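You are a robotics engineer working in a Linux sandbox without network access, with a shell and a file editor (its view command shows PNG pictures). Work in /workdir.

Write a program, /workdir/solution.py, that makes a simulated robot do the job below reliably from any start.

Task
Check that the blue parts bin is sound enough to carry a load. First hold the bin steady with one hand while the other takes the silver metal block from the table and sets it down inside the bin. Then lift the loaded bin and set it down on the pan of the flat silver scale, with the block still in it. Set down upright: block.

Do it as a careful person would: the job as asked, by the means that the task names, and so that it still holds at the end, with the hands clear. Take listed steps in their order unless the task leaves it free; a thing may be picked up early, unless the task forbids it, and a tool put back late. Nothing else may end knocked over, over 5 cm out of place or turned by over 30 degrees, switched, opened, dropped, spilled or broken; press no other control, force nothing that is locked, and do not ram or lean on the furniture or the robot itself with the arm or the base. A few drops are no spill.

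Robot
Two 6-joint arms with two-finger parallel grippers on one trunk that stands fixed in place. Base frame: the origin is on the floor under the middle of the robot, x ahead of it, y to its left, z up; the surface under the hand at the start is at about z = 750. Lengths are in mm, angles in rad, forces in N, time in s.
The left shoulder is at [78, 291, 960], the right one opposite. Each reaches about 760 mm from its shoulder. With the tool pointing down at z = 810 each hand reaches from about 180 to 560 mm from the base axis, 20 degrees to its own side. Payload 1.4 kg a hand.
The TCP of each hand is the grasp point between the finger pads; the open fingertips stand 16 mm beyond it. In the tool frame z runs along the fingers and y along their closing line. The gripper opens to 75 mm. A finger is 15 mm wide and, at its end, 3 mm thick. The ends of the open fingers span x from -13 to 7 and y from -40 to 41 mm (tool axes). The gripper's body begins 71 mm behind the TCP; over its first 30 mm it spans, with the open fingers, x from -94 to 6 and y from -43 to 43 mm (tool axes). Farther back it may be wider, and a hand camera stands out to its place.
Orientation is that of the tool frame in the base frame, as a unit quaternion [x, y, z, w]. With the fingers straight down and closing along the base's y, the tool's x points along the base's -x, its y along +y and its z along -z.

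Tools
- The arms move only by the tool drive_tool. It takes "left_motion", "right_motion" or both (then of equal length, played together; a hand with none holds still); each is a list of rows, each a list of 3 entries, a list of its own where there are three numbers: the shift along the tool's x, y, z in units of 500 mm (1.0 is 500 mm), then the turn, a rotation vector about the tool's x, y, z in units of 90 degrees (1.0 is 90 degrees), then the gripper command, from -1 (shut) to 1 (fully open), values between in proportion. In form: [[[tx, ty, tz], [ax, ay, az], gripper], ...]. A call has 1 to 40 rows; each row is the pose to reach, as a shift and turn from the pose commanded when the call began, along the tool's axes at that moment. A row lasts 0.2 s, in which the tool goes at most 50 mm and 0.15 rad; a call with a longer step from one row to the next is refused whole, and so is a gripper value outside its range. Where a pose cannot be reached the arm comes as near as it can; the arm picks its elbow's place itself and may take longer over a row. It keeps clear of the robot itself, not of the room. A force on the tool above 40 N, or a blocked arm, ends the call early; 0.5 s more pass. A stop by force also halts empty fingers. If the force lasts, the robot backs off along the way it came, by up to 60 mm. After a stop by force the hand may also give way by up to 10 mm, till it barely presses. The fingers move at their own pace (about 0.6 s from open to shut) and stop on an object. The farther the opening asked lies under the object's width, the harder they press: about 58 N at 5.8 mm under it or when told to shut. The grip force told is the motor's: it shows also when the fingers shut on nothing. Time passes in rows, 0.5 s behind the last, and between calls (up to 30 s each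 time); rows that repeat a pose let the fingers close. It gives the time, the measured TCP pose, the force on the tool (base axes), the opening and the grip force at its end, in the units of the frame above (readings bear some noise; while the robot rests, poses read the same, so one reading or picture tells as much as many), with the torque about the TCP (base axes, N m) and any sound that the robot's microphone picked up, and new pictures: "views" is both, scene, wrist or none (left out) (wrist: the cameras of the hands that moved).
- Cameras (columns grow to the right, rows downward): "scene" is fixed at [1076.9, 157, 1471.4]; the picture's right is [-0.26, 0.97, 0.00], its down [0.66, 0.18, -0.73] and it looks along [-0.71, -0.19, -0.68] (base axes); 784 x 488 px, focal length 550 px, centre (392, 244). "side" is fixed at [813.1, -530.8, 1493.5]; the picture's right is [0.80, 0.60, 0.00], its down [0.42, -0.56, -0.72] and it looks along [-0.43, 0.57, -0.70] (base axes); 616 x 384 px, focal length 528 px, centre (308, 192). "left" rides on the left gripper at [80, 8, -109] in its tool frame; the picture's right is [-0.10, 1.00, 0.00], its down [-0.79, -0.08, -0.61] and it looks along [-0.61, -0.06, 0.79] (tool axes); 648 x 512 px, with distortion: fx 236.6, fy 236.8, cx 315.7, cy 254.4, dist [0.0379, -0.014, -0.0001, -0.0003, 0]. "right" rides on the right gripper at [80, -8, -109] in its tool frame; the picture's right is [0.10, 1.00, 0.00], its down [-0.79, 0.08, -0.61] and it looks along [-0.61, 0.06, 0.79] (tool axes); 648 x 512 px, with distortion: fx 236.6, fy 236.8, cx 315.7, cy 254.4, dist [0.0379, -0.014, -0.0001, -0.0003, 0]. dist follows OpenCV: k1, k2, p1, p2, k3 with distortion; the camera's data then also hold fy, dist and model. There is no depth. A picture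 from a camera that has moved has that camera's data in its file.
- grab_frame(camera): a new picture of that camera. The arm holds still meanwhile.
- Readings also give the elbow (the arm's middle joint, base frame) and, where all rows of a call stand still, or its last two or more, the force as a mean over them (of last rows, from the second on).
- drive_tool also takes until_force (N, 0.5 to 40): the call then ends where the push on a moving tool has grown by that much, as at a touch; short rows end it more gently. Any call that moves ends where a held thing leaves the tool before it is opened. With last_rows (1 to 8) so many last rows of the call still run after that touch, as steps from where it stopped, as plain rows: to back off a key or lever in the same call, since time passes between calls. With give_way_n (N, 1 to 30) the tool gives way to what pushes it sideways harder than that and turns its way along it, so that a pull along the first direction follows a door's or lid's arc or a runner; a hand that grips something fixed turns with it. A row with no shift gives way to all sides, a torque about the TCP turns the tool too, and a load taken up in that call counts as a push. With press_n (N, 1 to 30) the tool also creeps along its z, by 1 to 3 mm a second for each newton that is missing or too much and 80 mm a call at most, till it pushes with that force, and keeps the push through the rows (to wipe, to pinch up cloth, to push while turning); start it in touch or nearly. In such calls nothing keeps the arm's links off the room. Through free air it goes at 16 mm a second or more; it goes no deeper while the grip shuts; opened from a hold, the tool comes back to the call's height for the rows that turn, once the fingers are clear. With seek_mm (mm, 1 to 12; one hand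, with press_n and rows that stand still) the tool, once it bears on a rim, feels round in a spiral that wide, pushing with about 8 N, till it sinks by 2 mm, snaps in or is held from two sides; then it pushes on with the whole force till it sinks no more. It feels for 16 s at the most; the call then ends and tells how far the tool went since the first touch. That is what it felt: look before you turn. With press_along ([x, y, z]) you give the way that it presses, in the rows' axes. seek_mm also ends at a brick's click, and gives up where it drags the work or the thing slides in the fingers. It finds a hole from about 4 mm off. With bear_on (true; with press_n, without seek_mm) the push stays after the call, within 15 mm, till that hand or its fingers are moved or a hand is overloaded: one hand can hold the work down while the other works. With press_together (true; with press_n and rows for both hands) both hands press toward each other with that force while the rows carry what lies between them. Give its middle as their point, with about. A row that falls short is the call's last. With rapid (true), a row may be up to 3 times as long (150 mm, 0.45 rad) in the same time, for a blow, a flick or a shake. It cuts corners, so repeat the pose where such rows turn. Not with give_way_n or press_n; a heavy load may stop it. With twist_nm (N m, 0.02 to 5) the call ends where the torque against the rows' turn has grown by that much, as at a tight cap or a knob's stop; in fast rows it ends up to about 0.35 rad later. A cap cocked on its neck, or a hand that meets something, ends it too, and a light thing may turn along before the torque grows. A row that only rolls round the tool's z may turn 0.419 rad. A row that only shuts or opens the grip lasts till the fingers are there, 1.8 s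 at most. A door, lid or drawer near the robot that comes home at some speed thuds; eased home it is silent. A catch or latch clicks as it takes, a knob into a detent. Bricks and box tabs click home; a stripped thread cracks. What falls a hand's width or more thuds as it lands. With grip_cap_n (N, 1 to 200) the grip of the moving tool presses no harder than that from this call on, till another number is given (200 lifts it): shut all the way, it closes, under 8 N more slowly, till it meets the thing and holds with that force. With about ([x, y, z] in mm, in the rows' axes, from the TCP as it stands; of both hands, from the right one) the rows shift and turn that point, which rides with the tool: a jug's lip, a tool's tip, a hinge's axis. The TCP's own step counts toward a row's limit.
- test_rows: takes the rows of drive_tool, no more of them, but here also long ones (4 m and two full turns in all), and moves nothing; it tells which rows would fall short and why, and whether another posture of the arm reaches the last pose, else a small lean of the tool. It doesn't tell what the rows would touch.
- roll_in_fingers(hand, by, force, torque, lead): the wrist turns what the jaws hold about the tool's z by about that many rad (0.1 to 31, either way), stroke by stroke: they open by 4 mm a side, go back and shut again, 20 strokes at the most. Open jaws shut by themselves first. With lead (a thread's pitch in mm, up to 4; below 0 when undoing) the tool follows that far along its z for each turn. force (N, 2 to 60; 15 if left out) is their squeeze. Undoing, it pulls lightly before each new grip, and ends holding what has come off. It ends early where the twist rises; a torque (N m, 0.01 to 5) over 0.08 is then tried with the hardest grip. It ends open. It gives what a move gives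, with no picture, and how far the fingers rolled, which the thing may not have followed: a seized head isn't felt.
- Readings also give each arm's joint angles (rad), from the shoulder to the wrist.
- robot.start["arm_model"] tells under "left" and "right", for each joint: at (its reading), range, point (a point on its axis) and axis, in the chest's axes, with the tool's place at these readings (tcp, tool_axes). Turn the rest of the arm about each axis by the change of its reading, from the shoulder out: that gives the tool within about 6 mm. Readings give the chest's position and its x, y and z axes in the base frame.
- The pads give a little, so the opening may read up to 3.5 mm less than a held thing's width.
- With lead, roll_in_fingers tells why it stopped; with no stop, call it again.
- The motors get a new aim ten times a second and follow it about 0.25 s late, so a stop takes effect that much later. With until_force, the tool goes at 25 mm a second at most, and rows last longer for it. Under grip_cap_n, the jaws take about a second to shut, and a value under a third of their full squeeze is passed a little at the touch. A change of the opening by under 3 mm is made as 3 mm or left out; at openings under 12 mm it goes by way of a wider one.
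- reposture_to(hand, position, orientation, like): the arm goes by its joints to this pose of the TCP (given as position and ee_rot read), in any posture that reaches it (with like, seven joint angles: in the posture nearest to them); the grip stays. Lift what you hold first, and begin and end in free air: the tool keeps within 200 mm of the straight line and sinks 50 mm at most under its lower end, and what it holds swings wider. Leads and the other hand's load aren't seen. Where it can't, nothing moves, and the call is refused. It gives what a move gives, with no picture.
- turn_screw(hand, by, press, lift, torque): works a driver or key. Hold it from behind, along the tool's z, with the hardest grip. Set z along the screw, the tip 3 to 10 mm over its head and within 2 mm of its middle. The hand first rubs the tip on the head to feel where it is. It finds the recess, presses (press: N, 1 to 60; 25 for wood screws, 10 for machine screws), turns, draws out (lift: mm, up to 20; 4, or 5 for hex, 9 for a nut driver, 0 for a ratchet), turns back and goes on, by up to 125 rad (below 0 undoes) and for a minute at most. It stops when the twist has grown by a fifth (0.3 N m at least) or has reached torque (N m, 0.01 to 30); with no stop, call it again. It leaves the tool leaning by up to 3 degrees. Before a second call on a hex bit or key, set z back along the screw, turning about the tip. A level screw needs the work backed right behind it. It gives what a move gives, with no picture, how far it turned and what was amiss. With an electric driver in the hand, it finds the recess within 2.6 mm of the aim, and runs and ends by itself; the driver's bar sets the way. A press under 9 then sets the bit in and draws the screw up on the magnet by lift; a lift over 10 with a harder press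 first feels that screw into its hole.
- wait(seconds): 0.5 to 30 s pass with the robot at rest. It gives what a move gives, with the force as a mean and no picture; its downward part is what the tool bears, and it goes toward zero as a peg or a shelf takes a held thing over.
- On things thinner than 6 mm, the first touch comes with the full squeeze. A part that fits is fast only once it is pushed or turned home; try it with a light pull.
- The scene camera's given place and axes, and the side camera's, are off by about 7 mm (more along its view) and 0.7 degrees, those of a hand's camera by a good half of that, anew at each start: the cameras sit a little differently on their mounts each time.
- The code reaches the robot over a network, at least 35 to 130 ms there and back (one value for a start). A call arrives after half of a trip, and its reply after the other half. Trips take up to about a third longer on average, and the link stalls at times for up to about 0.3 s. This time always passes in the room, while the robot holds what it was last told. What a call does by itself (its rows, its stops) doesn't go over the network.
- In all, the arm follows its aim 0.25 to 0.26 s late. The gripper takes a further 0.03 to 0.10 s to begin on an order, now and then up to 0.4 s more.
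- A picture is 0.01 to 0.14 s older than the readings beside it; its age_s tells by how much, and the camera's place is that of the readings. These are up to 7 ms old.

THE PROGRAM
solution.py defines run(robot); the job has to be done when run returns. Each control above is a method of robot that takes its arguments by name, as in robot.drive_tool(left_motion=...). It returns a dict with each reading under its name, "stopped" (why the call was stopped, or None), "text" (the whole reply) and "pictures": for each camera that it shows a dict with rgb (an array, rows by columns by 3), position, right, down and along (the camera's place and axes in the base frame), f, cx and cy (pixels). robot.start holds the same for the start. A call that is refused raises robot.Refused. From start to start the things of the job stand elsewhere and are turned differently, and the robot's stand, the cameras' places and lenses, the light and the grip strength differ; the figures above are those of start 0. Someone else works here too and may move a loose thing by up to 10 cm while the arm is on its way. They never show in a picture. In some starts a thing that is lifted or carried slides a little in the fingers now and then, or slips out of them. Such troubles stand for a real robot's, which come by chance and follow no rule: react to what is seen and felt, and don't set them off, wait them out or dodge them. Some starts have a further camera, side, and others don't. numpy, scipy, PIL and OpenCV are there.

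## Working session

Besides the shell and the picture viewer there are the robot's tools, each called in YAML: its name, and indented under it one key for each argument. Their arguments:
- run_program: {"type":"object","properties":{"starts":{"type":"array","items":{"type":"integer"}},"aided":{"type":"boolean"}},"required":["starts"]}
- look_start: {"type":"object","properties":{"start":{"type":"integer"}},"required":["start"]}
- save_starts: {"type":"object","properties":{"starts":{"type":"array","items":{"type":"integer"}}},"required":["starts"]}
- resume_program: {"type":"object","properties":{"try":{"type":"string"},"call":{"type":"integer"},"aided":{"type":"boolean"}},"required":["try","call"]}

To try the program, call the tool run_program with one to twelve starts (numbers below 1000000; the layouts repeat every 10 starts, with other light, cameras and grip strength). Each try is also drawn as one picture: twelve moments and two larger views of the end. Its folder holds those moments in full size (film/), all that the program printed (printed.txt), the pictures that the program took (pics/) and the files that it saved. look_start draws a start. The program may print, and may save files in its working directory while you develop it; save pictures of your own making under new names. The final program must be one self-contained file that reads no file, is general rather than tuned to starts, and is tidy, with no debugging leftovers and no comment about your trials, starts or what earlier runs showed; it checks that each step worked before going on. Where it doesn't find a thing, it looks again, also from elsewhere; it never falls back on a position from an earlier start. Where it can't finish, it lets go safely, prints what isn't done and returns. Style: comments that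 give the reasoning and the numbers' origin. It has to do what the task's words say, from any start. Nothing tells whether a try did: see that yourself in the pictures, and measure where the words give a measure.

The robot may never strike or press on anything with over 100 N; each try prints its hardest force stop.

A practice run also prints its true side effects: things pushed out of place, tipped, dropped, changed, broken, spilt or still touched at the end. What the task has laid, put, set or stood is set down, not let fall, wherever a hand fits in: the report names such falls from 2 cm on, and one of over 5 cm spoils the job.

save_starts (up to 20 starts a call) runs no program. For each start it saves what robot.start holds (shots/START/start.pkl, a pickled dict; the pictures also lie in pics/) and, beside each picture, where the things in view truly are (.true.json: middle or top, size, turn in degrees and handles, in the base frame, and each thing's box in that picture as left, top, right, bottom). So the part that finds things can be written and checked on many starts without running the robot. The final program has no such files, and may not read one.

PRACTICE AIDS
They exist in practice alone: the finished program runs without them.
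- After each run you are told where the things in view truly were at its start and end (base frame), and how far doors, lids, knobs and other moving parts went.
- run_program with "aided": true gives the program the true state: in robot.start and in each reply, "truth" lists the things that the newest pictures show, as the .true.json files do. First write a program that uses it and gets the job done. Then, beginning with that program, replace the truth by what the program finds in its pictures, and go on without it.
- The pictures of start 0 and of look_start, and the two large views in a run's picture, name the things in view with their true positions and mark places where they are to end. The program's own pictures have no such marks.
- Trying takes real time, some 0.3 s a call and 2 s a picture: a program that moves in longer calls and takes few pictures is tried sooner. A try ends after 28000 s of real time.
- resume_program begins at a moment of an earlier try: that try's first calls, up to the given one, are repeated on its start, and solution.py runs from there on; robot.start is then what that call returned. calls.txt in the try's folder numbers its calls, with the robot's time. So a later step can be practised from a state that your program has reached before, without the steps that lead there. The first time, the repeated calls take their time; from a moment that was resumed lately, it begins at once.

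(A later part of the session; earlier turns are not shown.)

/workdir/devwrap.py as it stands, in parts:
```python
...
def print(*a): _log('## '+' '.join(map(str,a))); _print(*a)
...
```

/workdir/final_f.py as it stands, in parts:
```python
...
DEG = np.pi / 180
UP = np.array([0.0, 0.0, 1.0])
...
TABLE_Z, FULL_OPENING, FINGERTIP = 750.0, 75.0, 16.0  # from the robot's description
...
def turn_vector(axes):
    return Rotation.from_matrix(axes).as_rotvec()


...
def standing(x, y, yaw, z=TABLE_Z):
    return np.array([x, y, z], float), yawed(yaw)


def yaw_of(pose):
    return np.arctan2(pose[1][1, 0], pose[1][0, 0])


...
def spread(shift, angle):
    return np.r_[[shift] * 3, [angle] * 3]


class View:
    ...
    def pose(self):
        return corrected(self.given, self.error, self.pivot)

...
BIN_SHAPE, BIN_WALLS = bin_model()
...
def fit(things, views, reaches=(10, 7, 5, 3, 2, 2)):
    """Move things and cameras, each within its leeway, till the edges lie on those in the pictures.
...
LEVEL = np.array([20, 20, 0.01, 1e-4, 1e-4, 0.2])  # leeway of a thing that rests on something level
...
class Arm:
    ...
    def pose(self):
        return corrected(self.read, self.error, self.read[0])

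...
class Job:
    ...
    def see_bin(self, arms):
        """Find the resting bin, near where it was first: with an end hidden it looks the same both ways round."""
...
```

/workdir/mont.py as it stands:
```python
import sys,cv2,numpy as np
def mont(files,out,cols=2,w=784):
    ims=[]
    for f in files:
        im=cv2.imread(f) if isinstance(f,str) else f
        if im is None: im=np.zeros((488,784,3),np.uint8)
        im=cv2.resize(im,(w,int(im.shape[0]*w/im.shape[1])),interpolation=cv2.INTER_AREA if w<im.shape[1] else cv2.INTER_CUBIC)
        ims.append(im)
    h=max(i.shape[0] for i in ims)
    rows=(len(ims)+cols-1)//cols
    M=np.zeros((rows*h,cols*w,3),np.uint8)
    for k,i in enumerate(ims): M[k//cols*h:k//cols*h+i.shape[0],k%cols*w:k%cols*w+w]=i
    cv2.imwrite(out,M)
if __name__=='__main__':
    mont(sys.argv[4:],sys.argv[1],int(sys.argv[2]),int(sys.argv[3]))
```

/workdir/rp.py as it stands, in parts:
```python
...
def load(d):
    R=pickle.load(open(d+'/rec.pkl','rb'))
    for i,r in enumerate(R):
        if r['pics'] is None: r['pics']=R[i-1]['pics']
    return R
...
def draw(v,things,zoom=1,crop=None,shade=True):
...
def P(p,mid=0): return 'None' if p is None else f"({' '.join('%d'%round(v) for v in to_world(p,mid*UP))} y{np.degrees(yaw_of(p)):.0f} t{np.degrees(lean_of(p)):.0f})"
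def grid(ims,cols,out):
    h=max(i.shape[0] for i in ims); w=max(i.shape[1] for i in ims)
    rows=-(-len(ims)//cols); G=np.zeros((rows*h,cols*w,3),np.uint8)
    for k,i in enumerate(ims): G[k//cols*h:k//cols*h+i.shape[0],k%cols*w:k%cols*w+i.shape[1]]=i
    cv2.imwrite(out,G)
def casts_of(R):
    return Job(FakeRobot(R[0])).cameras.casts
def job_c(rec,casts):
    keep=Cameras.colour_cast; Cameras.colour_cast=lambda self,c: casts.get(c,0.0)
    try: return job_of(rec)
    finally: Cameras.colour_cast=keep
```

View /workdir/runs/057_start165/film.png

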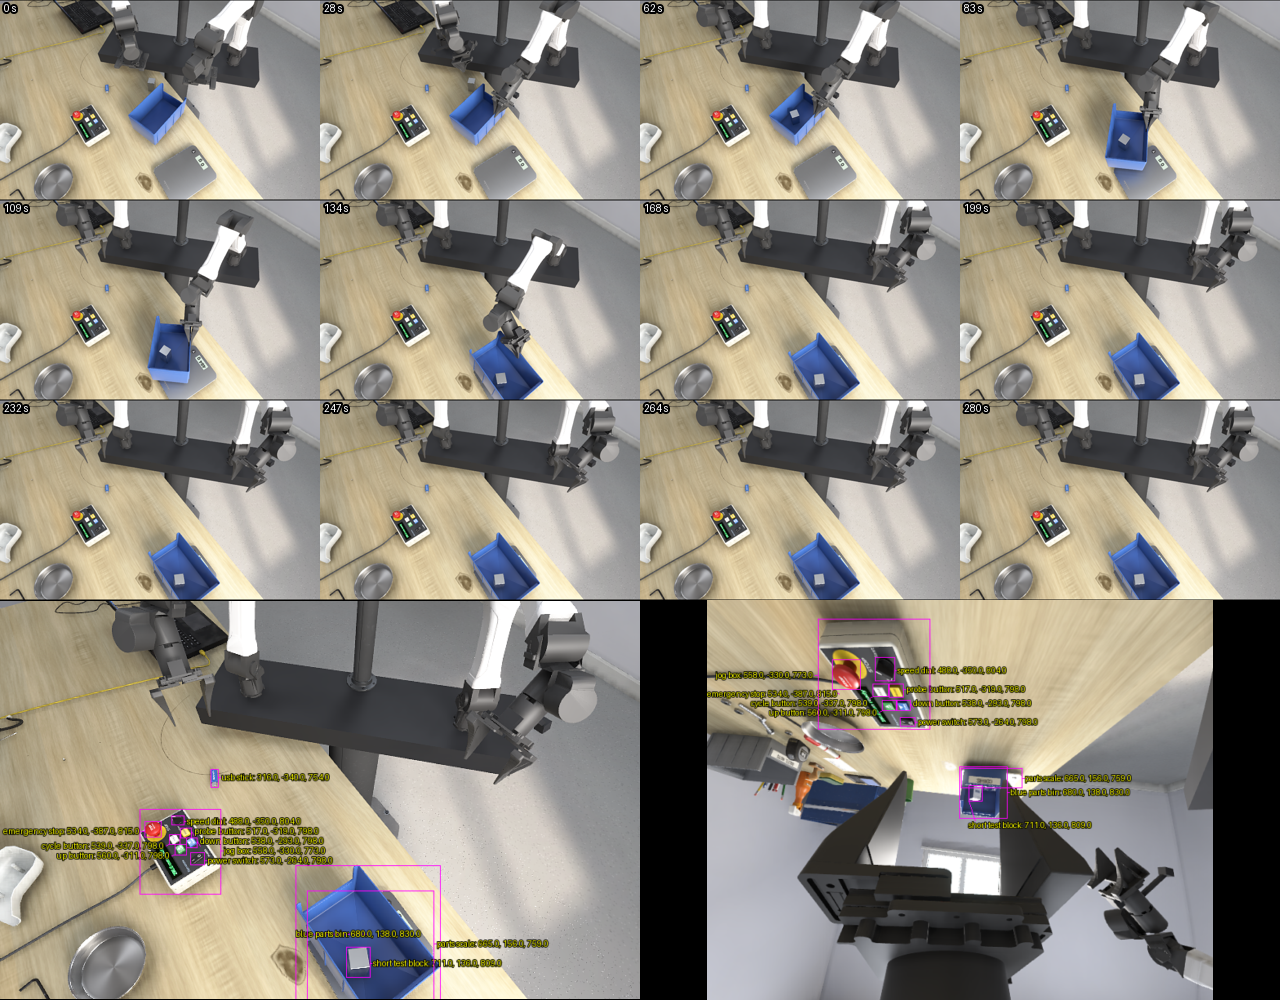

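```bash
cd /workdir && cut -c1-170 runs/057_start165/calls.txt | sed -n 85,150p; ls runs/057_start165/pics | grep png | tr '\n' ' '; cat rp.py; ls; ls v
```

```text
85 99.8 s grab_frame
86 99.9 s grab_frame
87 103.0 s drive_tool
88 103.1 s grab_frame
89 103.3 s grab_frame
90 103.4 s grab_frame
91 106.7 s drive_tool
92 108.5 s drive_tool
93 108.6 s grab_frame
94 108.7 s grab_frame
95 108.9 s grab_frame
96 110.7 s drive_tool
97 112.1 s drive_tool
98 113.7 s drive_tool
99 115.3 s drive_tool
100 116.1 s reposture_to
101 117.0 s reposture_to
102 117.0 s grab_frame
103 117.2 s grab_frame
104 117.3 s grab_frame
105 118.6 s reposture_to
106 119.4 s reposture_to
107 120.2 s reposture_to
108 121.1 s reposture_to
109 121.9 s reposture_to
110 122.7 s reposture_to
111 123.6 s reposture_to
112 124.4 s reposture_to
113 124.5 s grab_frame
114 124.7 s grab_frame
115 124.8 s grab_frame
116 126.0 s reposture_to
117 126.8 s reposture_to
118 127.7 s reposture_to
119 128.5 s reposture_to
120 129.4 s reposture_to
121 130.2 s reposture_to
122 130.4 s grab_frame
123 130.5 s grab_frame
124 130.6 s grab_frame
125 131.8 s reposture_to
126 132.6 s reposture_to
127 133.4 s reposture_to
128 134.3 s reposture_to
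129 134.4 s grab_frame
130 134.5 s grab_frame
131 134.6 s grab_frame
132 135.6 s reposture_to
133 136.5 s reposture_to
134 136.6 s grab_frame
135 136.7 s grab_frame
136 136.8 s grab_frame
137 138.9 s drive_tool
138 141.7 s drive_tool
139 143.5 s drive_tool
140 145.3 s drive_tool
141 150.3 s drive_tool
142 151.1 s reposture_to
143 151.2 s grab_frame
144 151.3 s grab_frame
145 151.5 s grab_frame
146 151.6 s grab_frame
147 158.2 s drive_tool
148 158.3 s grab_frame
149 158.4 s grab_frame
150 158.5 s grab_frame
000_left.png 000_right.png 000_scene.png 000_side.png 005_scene.png 006_side.png 007_left.png 009_scene.png 010_side.png 011_left.png 015_scene.png 016_side.png 017_right.png 019_scene.png 020_side.png 021_right.png 023_scene.png 024_side.png 025_right.png 031_right.png 034_right.png 045_scene.png 046_side.png 047_right.png 054_scene.png 055_side.png 056_right.png 065_scene.png 066_side.png 067_right.png 076_scene.png 077_side.png 078_right.png 090_scene.png 091_side.png 092_left.png 093_right.png 095_scene.png 096_side.png 097_left.png 099_scene.png 100_side.png 101_left.png 104_scene.png 105_side.png 106_right.png 114_scene.png 115_side.png 116_right.png 126_scene.png 127_side.png 128_right.png 135_scene.png 136_side.png 137_right.png 142_scene.png 143_side.png 144_right.png 147_scene.png 148_side.png 149_right.png 157_scene.png 158_side.png 159_left.png 160_right.png 162_scene.png 163_side.png 164_left.png 166_scene.png 167_side.png 168_left.png 171_scene.png 172_side.png 173_left.png 174_right.png 176_scene.png 177_side.png 178_left.png 180_scene.png 181_side.png 182_left.png 185_scene.png 186_side.png 187_left.png 188_right.png 190_scene.png 191_side.png 192_left.png 194_scene.png 195_side.png 196_left.png 199_scene.png 200_side.png 201_left.png 202_right.png 204_scene.png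 205_side.png 206_left.png 208_scene.png 209_side.png 210_left.png 213_scene.png 214_side.png 215_left.png 216_right.png 218_scene.png 219_side.png 220_left.png 222_scene.png 223_side.png 224_left.png 227_scene.png 228_side.png 229_left.png 230_right.png 232_scene.png 233_side.png 234_left.png 236_scene.png 237_side.png 238_left.png 241_scene.png 242_side.png 243_left.png 244_right.png 246_scene.png 247_side.png 248_left.png 250_scene.png 251_side.png 252_left.png 255_scene.png 256_side.png 257_left.png 258_right.png 260_scene.png 261_side.png 262_left.png 264_scene.png 265_side.png 266_left.png # offline replay helpers
import time,sys,pickle,glob,os
SRC=os.environ.get('SRC','src')
exec(''.join(open(f'/workdir/{SRC}/{n}.py').read() for n in('a_head','b_arm_model','c_plan','d_vision','e_motion','f_job')))
from mont import mont
np.set_printoptions(precision=1,suppress=True,linewidth=200)
class FakeRobot:
    def __init__(s,rec):
        s.pics={c:{**p,'rgb':cv2.imdecode(p['rgb'],1)} for c,p in rec['pics'].items()}
        s.start={**rec['reply'],'pictures':s.pics}
    def grab_frame(s,camera): raise KeyError(camera)
def load(d):
    R=pickle.load(open(d+'/rec.pkl','rb'))
    for i,r in enumerate(R):
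        if r['pics'] is None: r['pics']=R[i-1]['pics']
    return R
def job_of(rec):
    j=Job(FakeRobot(rec))
    for n,p in rec['pre'].items(): setattr(j,n,p)
    for c,(e,l) in rec['mounts'].items():
        if c in j.cameras.mounts: j.cameras.mounts[c].error=e; j.cameras.mounts[c].leeway=l
    for h,g in rec['grips'].items(): j.arms[h].grip=g
    j.holder=rec['holder'] and j.arms[rec['holder']]
    return j
def view(j,c):
    v=j.cameras.view(c); v.rgb=j.link.pictures[c]['rgb']; return v
def draw(v,things,zoom=1,crop=None,shade=True):
    im=np.ascontiguousarray(v.rgb[...,::-1]).copy()
    if shade: im[~v.open]=im[~v.open]*[1,.6,1]
    im=cv2.resize(im,None,fx=zoom,fy=zoom,interpolation=cv2.INTER_CUBIC)
    for shape,pose in things:
        l,a,f,w=find_edges(v,shape,pose,3)
        for q,ww in zip(v.project(to_world(pose,l)),w):
            cv2.circle(im,tuple(np.round((q+.5)*zoom-.5).astype(int).tolist()),1,(0,255,0) if ww>.5 else (0,0,255),-1)
    if crop is not None:
        c=np.clip(v.project(crop[0]),crop[1],v.size-crop[1]); a=((c-crop[1])*zoom).astype(int); n=int(2*crop[1]*zoom)
        im=im[a[1]:a[1]+n,a[0]:a[0]+n]
    return im
def tc(rec,name):
    t=rec['truth'][{'bin':'blue parts bin','block':'short test block','scale':'parts scale pan'}[name]]
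    return np.array(t.get('centre',t.get('top')),float)
def P(p,mid=0): return 'None' if p is None else f"({' '.join('%d'%round(v) for v in to_world(p,mid*UP))} y{np.degrees(yaw_of(p)):.0f} t{np.degrees(lean_of(p)):.0f})"
def grid(ims,cols,out):
    h=max(i.shape[0] for i in ims); w=max(i.shape[1] for i in ims)
    rows=-(-len(ims)//cols); G=np.zeros((rows*h,cols*w,3),np.uint8)
    for k,i in enumerate(ims): G[k//cols*h:k//cols*h+i.shape[0],k%cols*w:k%cols*w+i.shape[1]]=i
    cv2.imwrite(out,G)
def casts_of(R):
    return Job(FakeRobot(R[0])).cameras.casts
def job_c(rec,casts):
    keep=Cameras.colour_cast; Cameras.colour_cast=lambda self,c: casts.get(c,0.0)
    try: return job_of(rec)
    finally: Cameras.colour_cast=keep
__pycache__
build.sh
dev.py
devwrap.py
exp2.py
exp3.py
film.py
final_a.py
final_b.py
final_c.py
final_d.py
final_e.py
final_f.py
geo.py
kin_try.py
lib0.py
mkexp.py
mont.py
pics
pmap.py
rp.py
rp2.py
runs
shots
solution.py
src
src_v1
src_v10
src_v11
src_v12
src_v2
src_v3
src_v4
src_v5
src_v6
src_v7
src_v8
src_v9
start0
summ.py
t1.py
t10.py
t11.py
t12.py
t13.py
t14.py
t15.py
t15b.py
t16.py
t17.py
t18.py
t19.py
t2.py
t20.py
t21.py
t22.py
t23.py
t24.py
t25.py
t26.py
t27.py
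t28.py
t29.py
t3.py
t30.py
t31.py
t32.py
t33.py
t34.py
t35.py
t36.py
t37.py
t38.py
t39.py
t4.py
t40.py
t41.py
t42.py
t43.py
t44.py
t45.py
t46.py
t47.py
t48.py
t49.py
t5.py
t50.py
t51.py
t52.py
t53.py
t54.py
t55.py
t56.py
t57.py
t58.py
t59.py
t6.py
t60.py
t61.py
t62.py
t63.py
t64.py
t65.py
t66.py
t67.py
t68.py
t69.py
t7.py
t70.py
t71.py
t72.py
t73.py
t74.py
t75.py
t76.py
t77.py
t78.py
t79.py
t8.py
t80.py
t81.py
t9.py
tplan.py
tr.py
tr2.py
v
S.pkl
a.png
b.png
bench_wipe.py
body1.py
body2.py
body3.py
c_plan_old.py
cast.pkl
chain_block_bin_topple_inside.pkl
e1.py
e10.py
e11.py
e12.py
e13.py
e14.py
e15.py
e16.py
e17.py
e18.py
e19.py
e2.py
e20.py
e21.py
e22.py
e23.py
e24.py
e25.py
e26.py
e3.py
e4.py
e5.py
e6.py
e7.py
e8.py
e9.py
ed.py
ends.png
exp1.py
exp2.py
exp3.py
exphead.py
f107.png
f49.png
fault.py
film.png
film_r.png
gone.png
h3.pkl
h4.pkl
hnew.pkl
hold.pkl
lab.png
lean.png
new.pkl
new2.pkl
new3.pkl
new4.pkl
o.png
o.txt
old.pkl
over.png
probe_trunk.py
resume133.py
resume5048.py
sc.png
sol_keep.py
t15.pkl
t50.txt
t54.pkl
t70.log
t71.log
w0.pkl
w1.pkl
ways.png
wb.png
```

```bash
cd /workdir && cat build.sh devwrap.py; head -30 v/fault.py; cat v/ed.py
```

```text
cd /workdir; cat src/a_head.py src/b_arm_model.py src/c_plan.py src/d_vision.py src/e_motion.py src/f_job.py "$@" > solution.py; python3 -m py_compile solution.py


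# ---- development only
import traceback, pickle
np.set_printoptions(precision=1,suppress=True,linewidth=200)
_TXT=[]; _T={}; _J=[None]; _REC=[]; _TR=[]; _AIM={}
def _log(s): _TXT.append(s)
def _tp(name):
    t=_T.get({'bin':'blue parts bin','block':'short test block','scale':'parts scale pan'}[name])
    if not t: return ''
    return f"[{' '.join('%d'%v for v in t.get('centre',t.get('top')))} y{t['yaw']:.0f} t{t.get('tilt',0):.0f}]"
def _p(P,mid=0): return 'None' if P is None else f"({' '.join('%d'%round(v) for v in to_world(P,mid*UP))} y{np.degrees(yaw_of(P)):.0f} t{np.degrees(lean_of(P)):.0f})"
class _Robot:
    def __init__(s,r):
        if 'noside' in FAULT: r.start['pictures'].pop('side',None)
        s.r=r; s.start=r.start; s.Refused=r.Refused; s.n=0; s.note(r.start)
    def note(s,r):
        for t in r.get('truth',[]): _T[t['name']]=t
        return r
    def drive_tool(s,**k):
        s.n+=1; r=s.note(s.r.drive_tool(**k))
        h='left' if 'left_motion' in k else 'right'; _TR.append((s.n,h,len(k[h+'_motion']),{q:v for q,v in r.items() if q.startswith(h) or q=='time_s'},_J[0].arms[h].error))
        if 'press_n' in k: _log('  PRESS '+r['text'].replace('\n',' | ')[:1400])
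        if r['stopped']: _log('  STOP '+str(r['stopped']))
        if 'out of reach' in r['text']: _log('  SHORT '+str([l for l in r['text'].split('\n') if 'out of reach' in l])[:300])
        snd=[l for l in r['text'].split('\n') if 'sound' in l or 'heard' in l or 'thud' in l]
        if snd: _log('  SND '+str(snd))
        return r
    def reposture_to(s,**k):
        h=k['hand']
        try: r=s.note(s.r.reposture_to(**k))
        except s.Refused as e: s.n+=1; _log('  REFUSED '+str(e)); raise
        s.n+=1; _AIM[s.n]=np.array(k['position']),Rotation.from_quat(k['orientation']).as_matrix()
        _TR.append((s.n,h,0,{q:v for q,v in r.items() if q.startswith(h) or q=='time_s'},_J[0].arms[h].error))
        if r['stopped']: _log('  STOP(rep) '+str(r['stopped']))
        snd=[l for l in r['text'].split('\n') if 'sound' in l or 'heard' in l or 'thud' in l]
        if snd: _log('  SND '+str(snd))
        return r
    def grab_frame(s,**k): s.n+=1; return s.note(s.r.grab_frame(**k))
def _wrap(name,fmt):
    f=getattr(Job,name)
    def g(self,*a,**k):
        if name.startswith(('see_','watch_')) and _SAVE:
            pre={n:getattr(self,n) for n in('bin','block','scale')}; mounts={c:(m.error,m.leeway) for c,m in self.cameras.mounts.items()}; grips={h:x.grip for h,x in self.arms.items()}
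        r=f(self,*a,**k)
        if name.startswith(('see_','watch_')) and _SAVE:
            pics={c:{**p,'rgb':cv2.imencode('.png',p['rgb'])[1]} for c,p in self.link.pictures.items()}
            _REC.append(dict(name=name,n=self.link.robot.n,pre=pre,mounts=mounts,grips=grips,holder=self.holder and self.holder.hand,args=[[x.hand for x in v] if isinstance(v,list) else getattr(v,'hand',v) for v in a],kw=k,reply={q:v for q,v in self.link.reply.items() if q not in('pictures','truth','text','arm_model')},pics=None if _REC and _REC[-1]['n']==self.link.robot.n else pics,truth=dict(_T)))
        _log(f"{self.link.robot.n} {self.link.reply['time_s']:.0f}s {name} "+fmt(self,r,*a)); return r
    setattr(Job,name,g)
_SAVE=True
_s=lambda n,mid:(lambda j,r,*a:f"{r.score:.2f} {_p(r.pose,mid)} {_tp(n)} "+' '.join(v.camera[:2]+(str(np.r_[v.error[:3],np.degrees(v.error[3:])].round().astype(int).tolist()).replace(' ','') if v.camera in OTHER else '') for v in r.views))
_wrap('see_bin',_s('bin',62.5)); _wrap('see_footing',_s('bin',62.5)); _wrap('see_block',_s('block',0)); _wrap('see_same_block',_s('block',0)); _wrap('make_out_block',_s('block',0)); _wrap('see_scale',lambda j,r,*a:f"{r.score:.2f} {_p(r.pose and compose(r.pose,(PAN,np.eye(3))))} {_tp('scale')} "+' '.join(v.camera[:2] for v in r.views))
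_wrap('watch_bin',lambda j,r:f"{_F[0]:.2f} {_p(j.bin,62.5)} {_tp('bin')} blk {_tp('block')}")
_wrap('watch_block',lambda j,r,a:f"{_F[0]:.2f} {_p(a.held_pose)} {_tp('block')} grip {a.grip[0]} {np.degrees(np.arccos(-a.grip[1][2,2])):.0f}")
_wrap('take',lambda j,r,a,n,g,*x:f"{n} {a.hand} open {a.opening} grip {a.grip[0]} {np.degrees(np.arccos(-a.grip[1][2,2])):.0f}")
_wrap('set_down',lambda j,r,a,p:f"{_p(p)} held {_p(a.held_pose)} F {j.link.reply[a.hand+'_contact_force']}")
_wrap('watch_rim',lambda j,r,a:f"{_F[0]:.2f} {_p(a.held_pose)} {_tp('block')}")
_wrap('find_top',lambda j,r,*a:f"known {j.top_known} {_p(j.block)} {_tp('block')}")
_wrap('look_at',lambda j,r,a,t,sd:f"{r} {a.hand} {t} {sd}")
_drive=Arm.drive
def _d(self,aim,*a,**k):
    _AIM[self.link.robot.n+1]=aim; return _drive(self,aim,*a,**k)
Arm.drive=_d
_init=Job.__init__
def _i(self,r): _J[0]=self; _init(self,r)
Job.__init__=_i
_F=[0]; _follow=follow
def follow(*a):
    r=_follow(*a); _F[0]=r.score; return r
_print=print
def print(*a): _log('## '+' '.join(map(str,a))); _print(*a)
_RNG=np.random.default_rng(); _bring=Job.bring; _HIT=[0]
def _b(self,arm,pose,*a,**k):
    _bring(self,arm,pose,*a,**k)
    if _HIT[0]>=(2 if 'random' in FAULT else 1): return
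    hit=('binlift' in FAULT and arm is self.holder) or ('binmid' in FAULT and arm is self.holder and self.share_over_scale(pose)>0.15) \
        or ('blockover' in FAULT and arm is not self.holder and self.inside_bin(pose[0])) or ('blockhigh' in FAULT and arm is not self.holder)
    if 'random' in FAULT and arm is not self.holder and not self.inside_bin(pose[0]) and arm.held_pose[0][2]>800 and arm.grip is not None:
        hit=_RNG.random()<(1 if not _HIT[0] else 0.25)
    if hit:
        _HIT[0]+=1; _log('FAULT'); self.link.drive(arm.hand,[[[0,0,0],[0,0,0],0.3]]*5); self.link.drive(arm.hand,[[[0,0,.0],[0,0,0],0.3]]*2)
        arm.aim=shifted(arm.read,70*UP) if False else arm.aim
        h=arm.held_pose; g=arm.grip; arm.grip=None; arm.asked_opening=48; arm.move(shifted(arm.pose,(70 if arm is self.holder else 0)*UP),CAREFUL); arm.set_opening(0); arm.grip=compose(inverse(h),arm.pose)
        raise Trouble('it slipped (injected)')
Job.bring=_b
_wrap('wipe_block',lambda j,r,*a:f"{r} {_p(j.block)} {_tp('block')}")
_wrap('approach',lambda j,r,a,*x:f"{a.hand} {a.pose[0]} z {a.pose[1][:,2]*10} F {j.link.reply[a.hand+'_contact_force']}")
_wrap('make_room',lambda j,r:f"{_p(j.bin,62.5)} {_tp('bin')}")
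_step=Job.step
def _st(self):
    try: return _step(self)
    except Trouble: raise
    except Exception: _log('BUG '+traceback.format_exc()); _print('BUG'); raise
Job.step=_st
_run=run
def run(robot):
    try: _run(_Robot(robot))
    except Exception: _log(traceback.format_exc()); _print(traceback.format_exc()[-600:])
    finally: open('log.txt','w').write('\n'.join(_TXT)+'\n'); pickle.dump(_REC,open('rec.pkl','wb')); pickle.dump((_TR,_AIM),open('trace.pkl','wb'))
FAULT=('random',)
def sub(f,old,new):
    p=f'/workdir/src/{f}.py'; s=open(p).read(); assert s.count(old)==1,(f,old[:60],s.count(old)); open(p,'w').write(s.replace(old,new))
def between_(f,a,b,new):
    p=f'/workdir/src/{f}.py'; s=open(p).read(); i=s.index(a); k=s.index(b,i); open(p,'w').write(s[:i]+new+s[k:])
```

```bash
cd /workdir && python - <<'E'
import cv2,numpy as np
d='runs/057_start165/pics/'
ims=[cv2.imread(d+n+'.png') for n in ('157_scene','158_side','159_left','160_right','164_left','168_left')]
h=512;w=784
G=np.zeros((2*h,784+648*2,3),np.uint8)
def put(i,y,x): G[y:y+i.shape[0],x:x+i.shape[1]]=i
put(ims[0],0,0);put(ims[1],h,0);put(ims[2],0,784);put(ims[3],0,784+648);put(ims[4],h,784);put(ims[5],h,784+648)
cv2.imwrite('v/a.png',G)
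E
```

```text
(no output)
```

View /workdir/v/a.png

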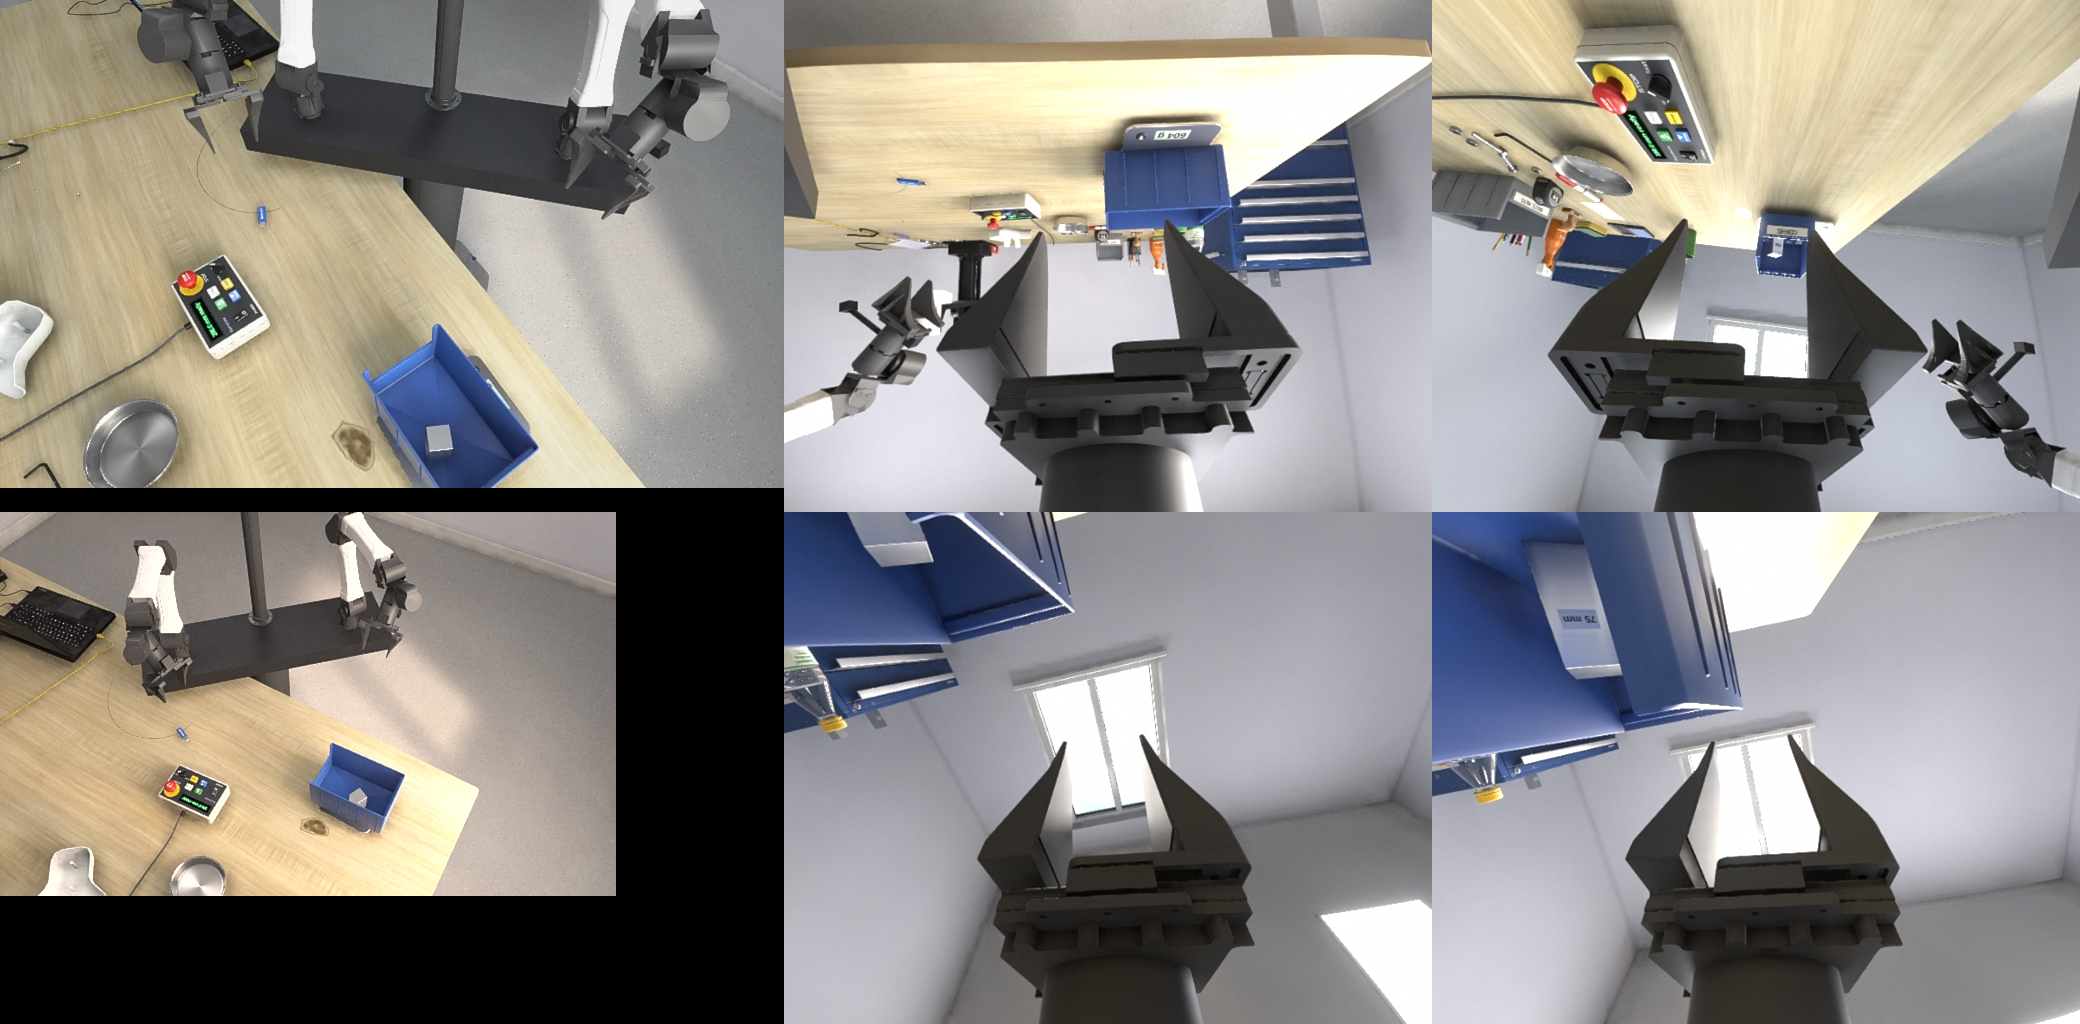

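```bash
cd /workdir && echo "FAULT=()" > v/fault.py && sh build.sh devwrap.py v/fault.py && echo built
```

```text
built
```

run_program:
  starts: [165]
  aided: true

```text
start 165: the program ran to its end; ended at 590 s after 436 calls; force stops 0; side effects: none; picture: runs/058_start165/film.png
truly, at the start (base frame, mm): blue parts bin middle [438.0, -13.0, 812.0], turned -115.0 degrees; short test block middle [259.0, -96.0, 787.0], turned -86.0 degrees; cover bin top [438.0, -13.0, 754.0], turned -115.0 degrees; parts scale pan top [677.0, 143.0, 768.0], turned -135.0 degrees; usb stick middle [316.0, -340.0, 754.0], turned -65.0 degrees; speed dial middle [488.0, -350.0, 804.0], turned to 70.0 degrees (shut 0.0, open 70.0); probe button middle [517.0, -319.0, 798.0], slid to -0.0 (shut 0.0, open 3.0); parts scale tare button middle [565.0, 178.0, 769.0], slid to -0.0 (shut 0.0, open 2.0); down button middle [538.0, -293.0, 798.0], slid to -0.0 (shut 0.0, open 3.0); power switch middle [573.0, -264.0, 798.0], turned to 20.0 degrees (shut 0.0, open 20.0); cycle button middle [539.0, -337.0, 798.0], slid to -0.0 (shut 0.0, open 3.0); up button middle [560.0, -311.0, 798.0], slid to -0.0 (shut 0.0, open 3.0); jog box middle [558.0, -330.0, 773.0], turned -129.0 degrees; emergency stop middle [534.0, -387.0, 815.0], slid to 0.0 (shut 0.0, open 7.0); parts scale middle [665.0, 156.0, 759.0], turned -135.0 degrees
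truly, at the end (base frame, mm): blue parts bin middle [690.0, 143.0, 830.0], turned -44.0 degrees; short test block middle [723.0, 182.0, 809.0], turned -43.0 degrees; cover bin top [690.0, 143.0, 772.0], turned -44.0 degrees; parts scale pan top [677.0, 143.0, 768.0], turned -135.0 degrees; usb stick middle [316.0, -340.0, 754.0], turned -65.0 degrees; speed dial middle [488.0, -350.0, 804.0], turned to 70.0 degrees (shut 0.0, open 70.0); probe button middle [517.0, -319.0, 798.0], slid to -0.0 (shut 0.0, open 3.0); emergency stop middle [534.0, -387.0, 815.0], slid to 0.0 (shut 0.0, open 7.0); down button middle [538.0, -293.0, 798.0], slid to -0.0 (shut 0.0, open 3.0); cycle button middle [539.0, -337.0, 798.0], slid to -0.0 (shut 0.0, open 3.0); up button middle [560.0, -311.0, 798.0], slid to -0.0 (shut 0.0, open 3.0); jog box middle [558.0, -330.0, 773.0], turned -129.0 degrees; power switch middle [573.0, -264.0, 798.0], turned to 20.0 degrees (shut 0.0, open 20.0); parts scale tare button middle [565.0, 178.0, 769.0], slid to -0.0 (shut 0.0, open 2.0); parts scale middle [665.0, 156.0, 759.0], turned -135.0 degrees
truly, parts that move: speed dial turns from 0 (shut) to 70 (open) degrees: 70 at the start, 70 to 70 on the way, 70 at the end; probe button slides from 0 (shut) to 3 (open) mm: -0 at the start, -0 to -0 on the way, -0 at the end; parts scale tare button slides from 0 (shut) to 2 (open) mm: -0 at the start, -0 to -0 on the way, -0 at the end; down button slides from 0 (shut) to 3 (open) mm: -0 at the start, -0 to -0 on the way, -0 at the end; power switch turns from 0 (shut) to 20 (open) degrees: 20 at the start, 20 to 20 on the way, 20 at the end; cycle button slides from 0 (shut) to 3 (open) mm: -0 at the start, -0 to -0 on the way, -0 at the end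; up button slides from 0 (shut) to 3 (open) mm: -0 at the start, -0 to -0 on the way, -0 at the end; emergency stop slides from 0 (shut) to 7 (open) mm: 0 at the start, 0 to 0 on the way, 0 at the end
Trouble: it slipped out of the right hand.
Trouble: it slipped out of the right hand.
Trouble: the block is not where it was.
Trouble: it slipped out of the right hand.
Trouble: the left hand does not see the bin.
Trouble: the left hand does not see the bin.
Trouble: the left hand does not see the bin.
Trouble: the scale is not to be seen.
Trouble: the left hand does not see the bin.
Trouble: the left hand does not see the bin.
Trouble: the left hand does not see the bin.
Trouble: the left hand does not see the bin.
Not done: the block stands in the bin, but the bin is not on the scale's pan.
```

```bash
cd /workdir && cp final_f.py solution.py; grep -n "set_down" runs/058_start165/log.txt | tail -3; awk 'f{print} /take bin/{n++} /set_down/{s++}' runs/058_start165/log.txt | head -0; L=$(grep -n "set_down" runs/058_start165/log.txt | tail -1 | cut -d: -f1); sed -n "$((L-8)),$((L+45))p" runs/058_start165/log.txt | cut -c1-190
```

```text
82:147 217s set_down (330 -240 788 y-140 t0) held (330 -242 786 y-140 t1) F [-1.8, -0.6, 7.5]
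95:175 266s set_down (487 -22 792 y-26 t0) held (488 -21 793 y-26 t0) F [0.6, -0.6, 4.7]
118:267 338s set_down (691 143 768 y-43 t0) held (688 151 764 y-43 t2) F [3.1, -1.6, 3.6]
227 309s see_scale inf (687 147 768 y-134 t0) [677 143 768 y-135 t0] 
236 315s watch_bin 0.81 (687 144 855 y-44 t6) [689 138 860 y-45 t1] blk [723 177 839 y-43 t1]
236 315s see_scale inf (687 147 768 y-134 t0) [677 143 768 y-135 t0] 
246 321s watch_bin 0.79 (693 149 870 y-36 t6) [692 146 874 y-36 t7] blk [721 189 854 y-35 t7]
246 321s see_scale inf (687 147 768 y-134 t0) [677 143 768 y-135 t0] 
254 326s watch_bin 0.77 (688 141 854 y-44 t5) [689 135 859 y-45 t2] blk [723 174 839 y-43 t2]
259 329s watch_bin 0.77 (691 144 840 y-43 t6) [690 141 845 y-44 t6] blk [724 179 825 y-43 t6]
265 332s watch_bin 0.81 (690 148 844 y-43 t5) [692 143 850 y-44 t1] blk [725 183 830 y-43 t1]
267 338s set_down (691 143 768 y-43 t0) held (688 151 764 y-43 t2) F [3.1, -1.6, 3.6]
275 347s see_bin 1.80 (693 146 830 y-44 t0) [690 143 830 y-44 t0] sc si le[-2,1,-5,-4,3,0] ri[1,-5,5,-2,-5,3]
275 347s see_footing 1.80 (690 148 825 y-43 t5) [690 143 830 y-44 t0] sc si le[5,1,3,-4,5,0] ri[1,-4,5,-2,-3,3]
275 347s see_scale inf (687 147 768 y-134 t0) [677 143 768 y-135 t0] 
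279 354s see_bin 1.15 (690 148 825 y-43 t5) [690 143 830 y-44 t0] sc si
283 357s see_bin 1.00 (691 148 825 y-43 t5) [690 143 830 y-44 t0] sc si
## Trouble: the left hand does not see the bin.
289 364s see_bin 1.98 (691 148 825 y-43 t5) [690 143 830 y-44 t0] sc si le[1,-2,2,-3,5,0] ri[-2,-10,-2,1,-2,2]
289 364s see_footing 1.98 (691 148 826 y-43 t5) [690 143 830 y-44 t0] sc si le[1,-2,2,-2,5,0] ri[1,-9,4,1,-1,2]
289 364s see_scale inf (687 147 768 y-134 t0) [677 143 768 y-135 t0] 
293 371s see_bin 1.14 (692 148 826 y-43 t5) [690 143 830 y-44 t0] sc si
297 374s see_bin 0.99 (692 148 826 y-43 t5) [690 143 830 y-44 t0] sc si
## Trouble: the left hand does not see the bin.
303 380s see_bin 2.01 (691 157 826 y-44 t5) [690 143 830 y-44 t0] sc si le[-1,2,4,-2,4,1] ri[3,-5,5,1,-1,3]
303 380s see_footing 2.01 (692 158 824 y-44 t5) [690 143 830 y-44 t0] sc si le[0,2,3,-2,4,0] ri[1,-5,3,1,-1,2]
303 380s see_scale inf (687 147 768 y-134 t0) [677 143 768 y-135 t0] 
307 387s see_bin 1.16 (693 158 824 y-44 t5) [690 143 830 y-44 t0] sc si
311 390s see_bin 0.95 (693 158 824 y-44 t5) [690 143 830 y-44 t0] sc si
## Trouble: the left hand does not see the bin.
317 397s see_bin 2.02 (692 158 824 y-44 t5) [690 143 830 y-44 t0] sc si le[0,2,2,-2,4,1] ri[0,-5,3,1,-1,2]
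317 397s see_footing 2.02 (694 157 830 y-44 t5) [690 143 830 y-44 t0] sc si le[0,2,3,-1,3,0] ri[-4,-6,1,2,-1,2]
317 397s see_scale 0.42 (664 174 768 y-136 t0) [677 143 768 y-135 t0] le
318 406s look_at True left [674.1 159.7 787.5] [0. 0. 1.]
322 406s see_scale 0.00 None [677 143 768 y-135 t0] 
324 414s look_at False right [674.1 159.7 787.5] [0. 0. 1.]
324 414s look_at False left [652.4 186.7 787.5] [0. 0. 1.]
324 414s look_at False right [652.4 186.7 787.5] [0. 0. 1.]
325 422s look_at True left [450.   0. 750.] [0. 0. 1.]
329 422s see_scale 0.00 None [677 143 768 y-135 t0] 
332 438s look_at True right [450.   0. 750.] [0. 0. 1.]
336 438s see_scale 0.00 None [677 143 768 y-135 t0] 
339 449s look_at True left [620. 150. 750.] [0. 0. 1.]
343 449s see_scale 0.48 (681 139 768 y-134 t0) [677 143 768 y-135 t0] le
345 453s look_at False right [620. 150. 750.] [0. 0. 1.]
346 460s look_at True left [ 330. -250.  750.] [0. 0. 1.]
350 460s see_scale 0.00 None [677 143 768 y-135 t0] 
353 473s look_at True right [ 330. -250.  750.] [0. 0. 1.]
357 473s see_scale 0.00 None [677 143 768 y-135 t0] 
360 488s look_at True left [330. 250. 750.] [0. 0. 1.]
364 488s see_scale 0.00 None [677 143 768 y-135 t0] 
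367 504s look_at True right [330. 250. 750.] [0. 0. 1.]
371 504s see_scale 0.00 None [677 143 768 y-135 t0] 
373 511s look_at False left [ 600. -220.  750.] [0. 0. 1.]
374 516s look_at True right [ 600. -220.  750.] [0. 0. 1.]
378 516s see_scale 0.00 None [677 143 768 y-135 t0] 
## Trouble: the scale is not to be seen.
```

```bash
cd /workdir && export OMP_NUM_THREADS=1 OPENBLAS_NUM_THREADS=1 && grep -E "watch_bin|see_footing" runs/058_start165/log.txt | cut -c1-150 | head -24; cat > t82.py <<'E'
from rp import *
R=load('runs/058_start165'); casts=casts_of(R); print(casts)
rec=[r for r in R if r['name']=='see_footing' and r['n']==275][0]
j=job_c(rec,casts)
print({c:(np.r_[m.error[:3],np.degrees(m.error[3:])],np.r_[m.leeway[0],np.degrees(m.leeway[3])]) for c,m in j.cameras.mounts.items()})
found=j.see_bin(j.free_arms)
print(P(found.pose,62.5))
ims=[]
for h in (18,0):
    g=standing(*found.pose[0][:2],yaw_of(found.pose),TABLE_Z+h)
    cp=[copy(v) for v in found.views]
    (pose,),sh=fit([(BIN_SHAPE,g,spread(12,5*DEG))],cp,(24,18,13,10,7,5,3,2))
    print(h,P(pose,62.5),np.round(sh*100),np.degrees(turn_vector(pose[1]@g[1].T)))
    if h==18:
        for v in cp: v.rgb=j.link.pictures[v.camera]['rgb']; ims.append(draw(v,[(BIN_SHAPE,pose)],zoom=2.5,crop=(pose[0]+60*UP,100)))
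cp=[copy(v) for v in found.views]
(pose,),sh=fit([(BIN_SHAPE,found.pose,LEVEL)],cp,(24,18,13,10,7,5,3,2))
print('level',P(pose,62.5),np.round(sh*100))
for v in cp: v.rgb=j.link.pictures[v.camera]['rgb']; ims.append(draw(v,[(BIN_SHAPE,pose)],zoom=2.5,crop=(pose[0]+60*UP,100)))
grid(ims,4,'v/a.png')
E
python t82.py
```

```text
0 0s see_footing 2.03 (439 -11 812 y-115 t0) [438 -13 812 y-115 t0] sc si le[-5,7,0,-1,3,3] ri[3,1,0,2,-3,5]
33 45s see_footing 1.33 (440 -5 813 y-116 t0) [440 -6 812 y-116 t0] sc si ri[-3,-4,2,-2,-5,3]
60 77s see_footing 1.28 (440 -4 813 y-116 t0) [441 -5 812 y-116 t0] sc si ri[-3,-5,2,-2,-5,3]
83 103s see_footing 1.31 (431 8 813 y-116 t0) [441 -5 812 y-116 t0] sc si ri[-7,2,-1,-1,-5,4]
110 153s see_footing 1.24 (450 -2 812 y-116 t0) [441 -5 812 y-116 t0] sc si ri[5,-1,3,-2,-6,3]
128 182s see_footing 1.32 (448 -2 812 y-116 t0) [441 -5 812 y-116 t0] sc si ri[2,-4,2,-2,-6,3]
154 227s see_footing 1.33 (447 -3 813 y-116 t0) [440 -5 812 y-116 t0] sc si ri[3,-5,1,-2,-6,3]
182 275s see_footing 1.27 (446 -3 813 y-116 t0) [441 -5 812 y-116 t0] sc si ri[2,-3,5,-2,-5,3]
191 285s watch_bin 0.87 (442 6 840 y-115 t4) [435 4 836 y-115 t5] blk [481 -13 811 y-114 t5]
200 291s watch_bin 0.91 (510 28 861 y-101 t1) [505 25 857 y-102 t2] blk [555 19 835 y-101 t2]
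209 297s watch_bin 0.82 (559 54 863 y-87 t1) [554 51 861 y-88 t1] blk [605 57 839 y-87 t1]
219 304s watch_bin 0.77 (619 87 863 y-71 t1) [615 85 862 y-71 t0] blk [663 105 841 y-70 t0]
227 309s watch_bin 0.72 (658 112 868 y-60 t2) [653 109 863 y-60 t1] blk [695 137 842 y-59 t1]
236 315s watch_bin 0.81 (687 144 855 y-44 t6) [689 138 860 y-45 t1] blk [723 177 839 y-43 t1]
246 321s watch_bin 0.79 (693 149 870 y-36 t6) [692 146 874 y-36 t7] blk [721 189 854 y-35 t7]
254 326s watch_bin 0.77 (688 141 854 y-44 t5) [689 135 859 y-45 t2] blk [723 174 839 y-43 t2]
259 329s watch_bin 0.77 (691 144 840 y-43 t6) [690 141 845 y-44 t6] blk [724 179 825 y-43 t6]
265 332s watch_bin 0.81 (690 148 844 y-43 t5) [692 143 850 y-44 t1] blk [725 183 830 y-43 t1]
275 347s see_footing 1.80 (690 148 825 y-43 t5) [690 143 830 y-44 t0] sc si le[5,1,3,-4,5,0] ri[1,-4,5,-2,-3,3]
289 364s see_footing 1.98 (691 148 826 y-43 t5) [690 143 830 y-44 t0] sc si le[1,-2,2,-2,5,0] ri[1,-9,4,1,-1,2]
303 380s see_footing 2.01 (692 158 824 y-44 t5) [690 143 830 y-44 t0] sc si le[0,2,3,-2,4,0] ri[1,-5,3,1,-1,2]
317 397s see_footing 2.02 (694 157 830 y-44 t5) [690 143 830 y-44 t0] sc si le[0,2,3,-1,3,0] ri[-4,-6,1,2,-1,2]
384 523s see_footing 2.02 (693 159 824 y-44 t5) [690 143 830 y-44 t0] sc si le[0,2,2,-2,4,1] ri[1,-5,4,1,-1,2]
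398 540s see_footing 2.04 (692 157 829 y-44 t5) [690 143 830 y-44 t0] sc si le[1,3,3,-1,3,0] ri[-3,-7,1,2,-1,2]
{'scene': np.float32(-0.0367097), 'side': np.float32(0.021927603), 'left': np.float32(-0.0068435213), 'right': np.float32(-0.021206755)}
{'scene': (array([ 1. , -3. ,  2.4, -0.4,  0.1,  0.3]), array([1.5, 0.1])), 'side': (array([ 0.7,  0.7, -1.4, -0.1, -0.2, -0.1]), array([1.5, 0.1])), 'left': (array([0., 0., 0., 0., 0., 0.]), array([9., 3.])), 'right': (array([ 2.3, -2.7,  4.9, -2.4, -5.2,  3. ]), array([4.5, 1.5]))}
(693 146 830 y-44 t0)
18 (690 148 825 y-43 t5) [[90. 77. 81. 76.]] [2.6 4.1 0.6]
0 (692 146 827 y-43 t1) [[71. 73. 81. 79.]] [-0.3  0.8  0.6]
level (693 146 830 y-44 t0) [[73. 73. 81. 78.]]
```

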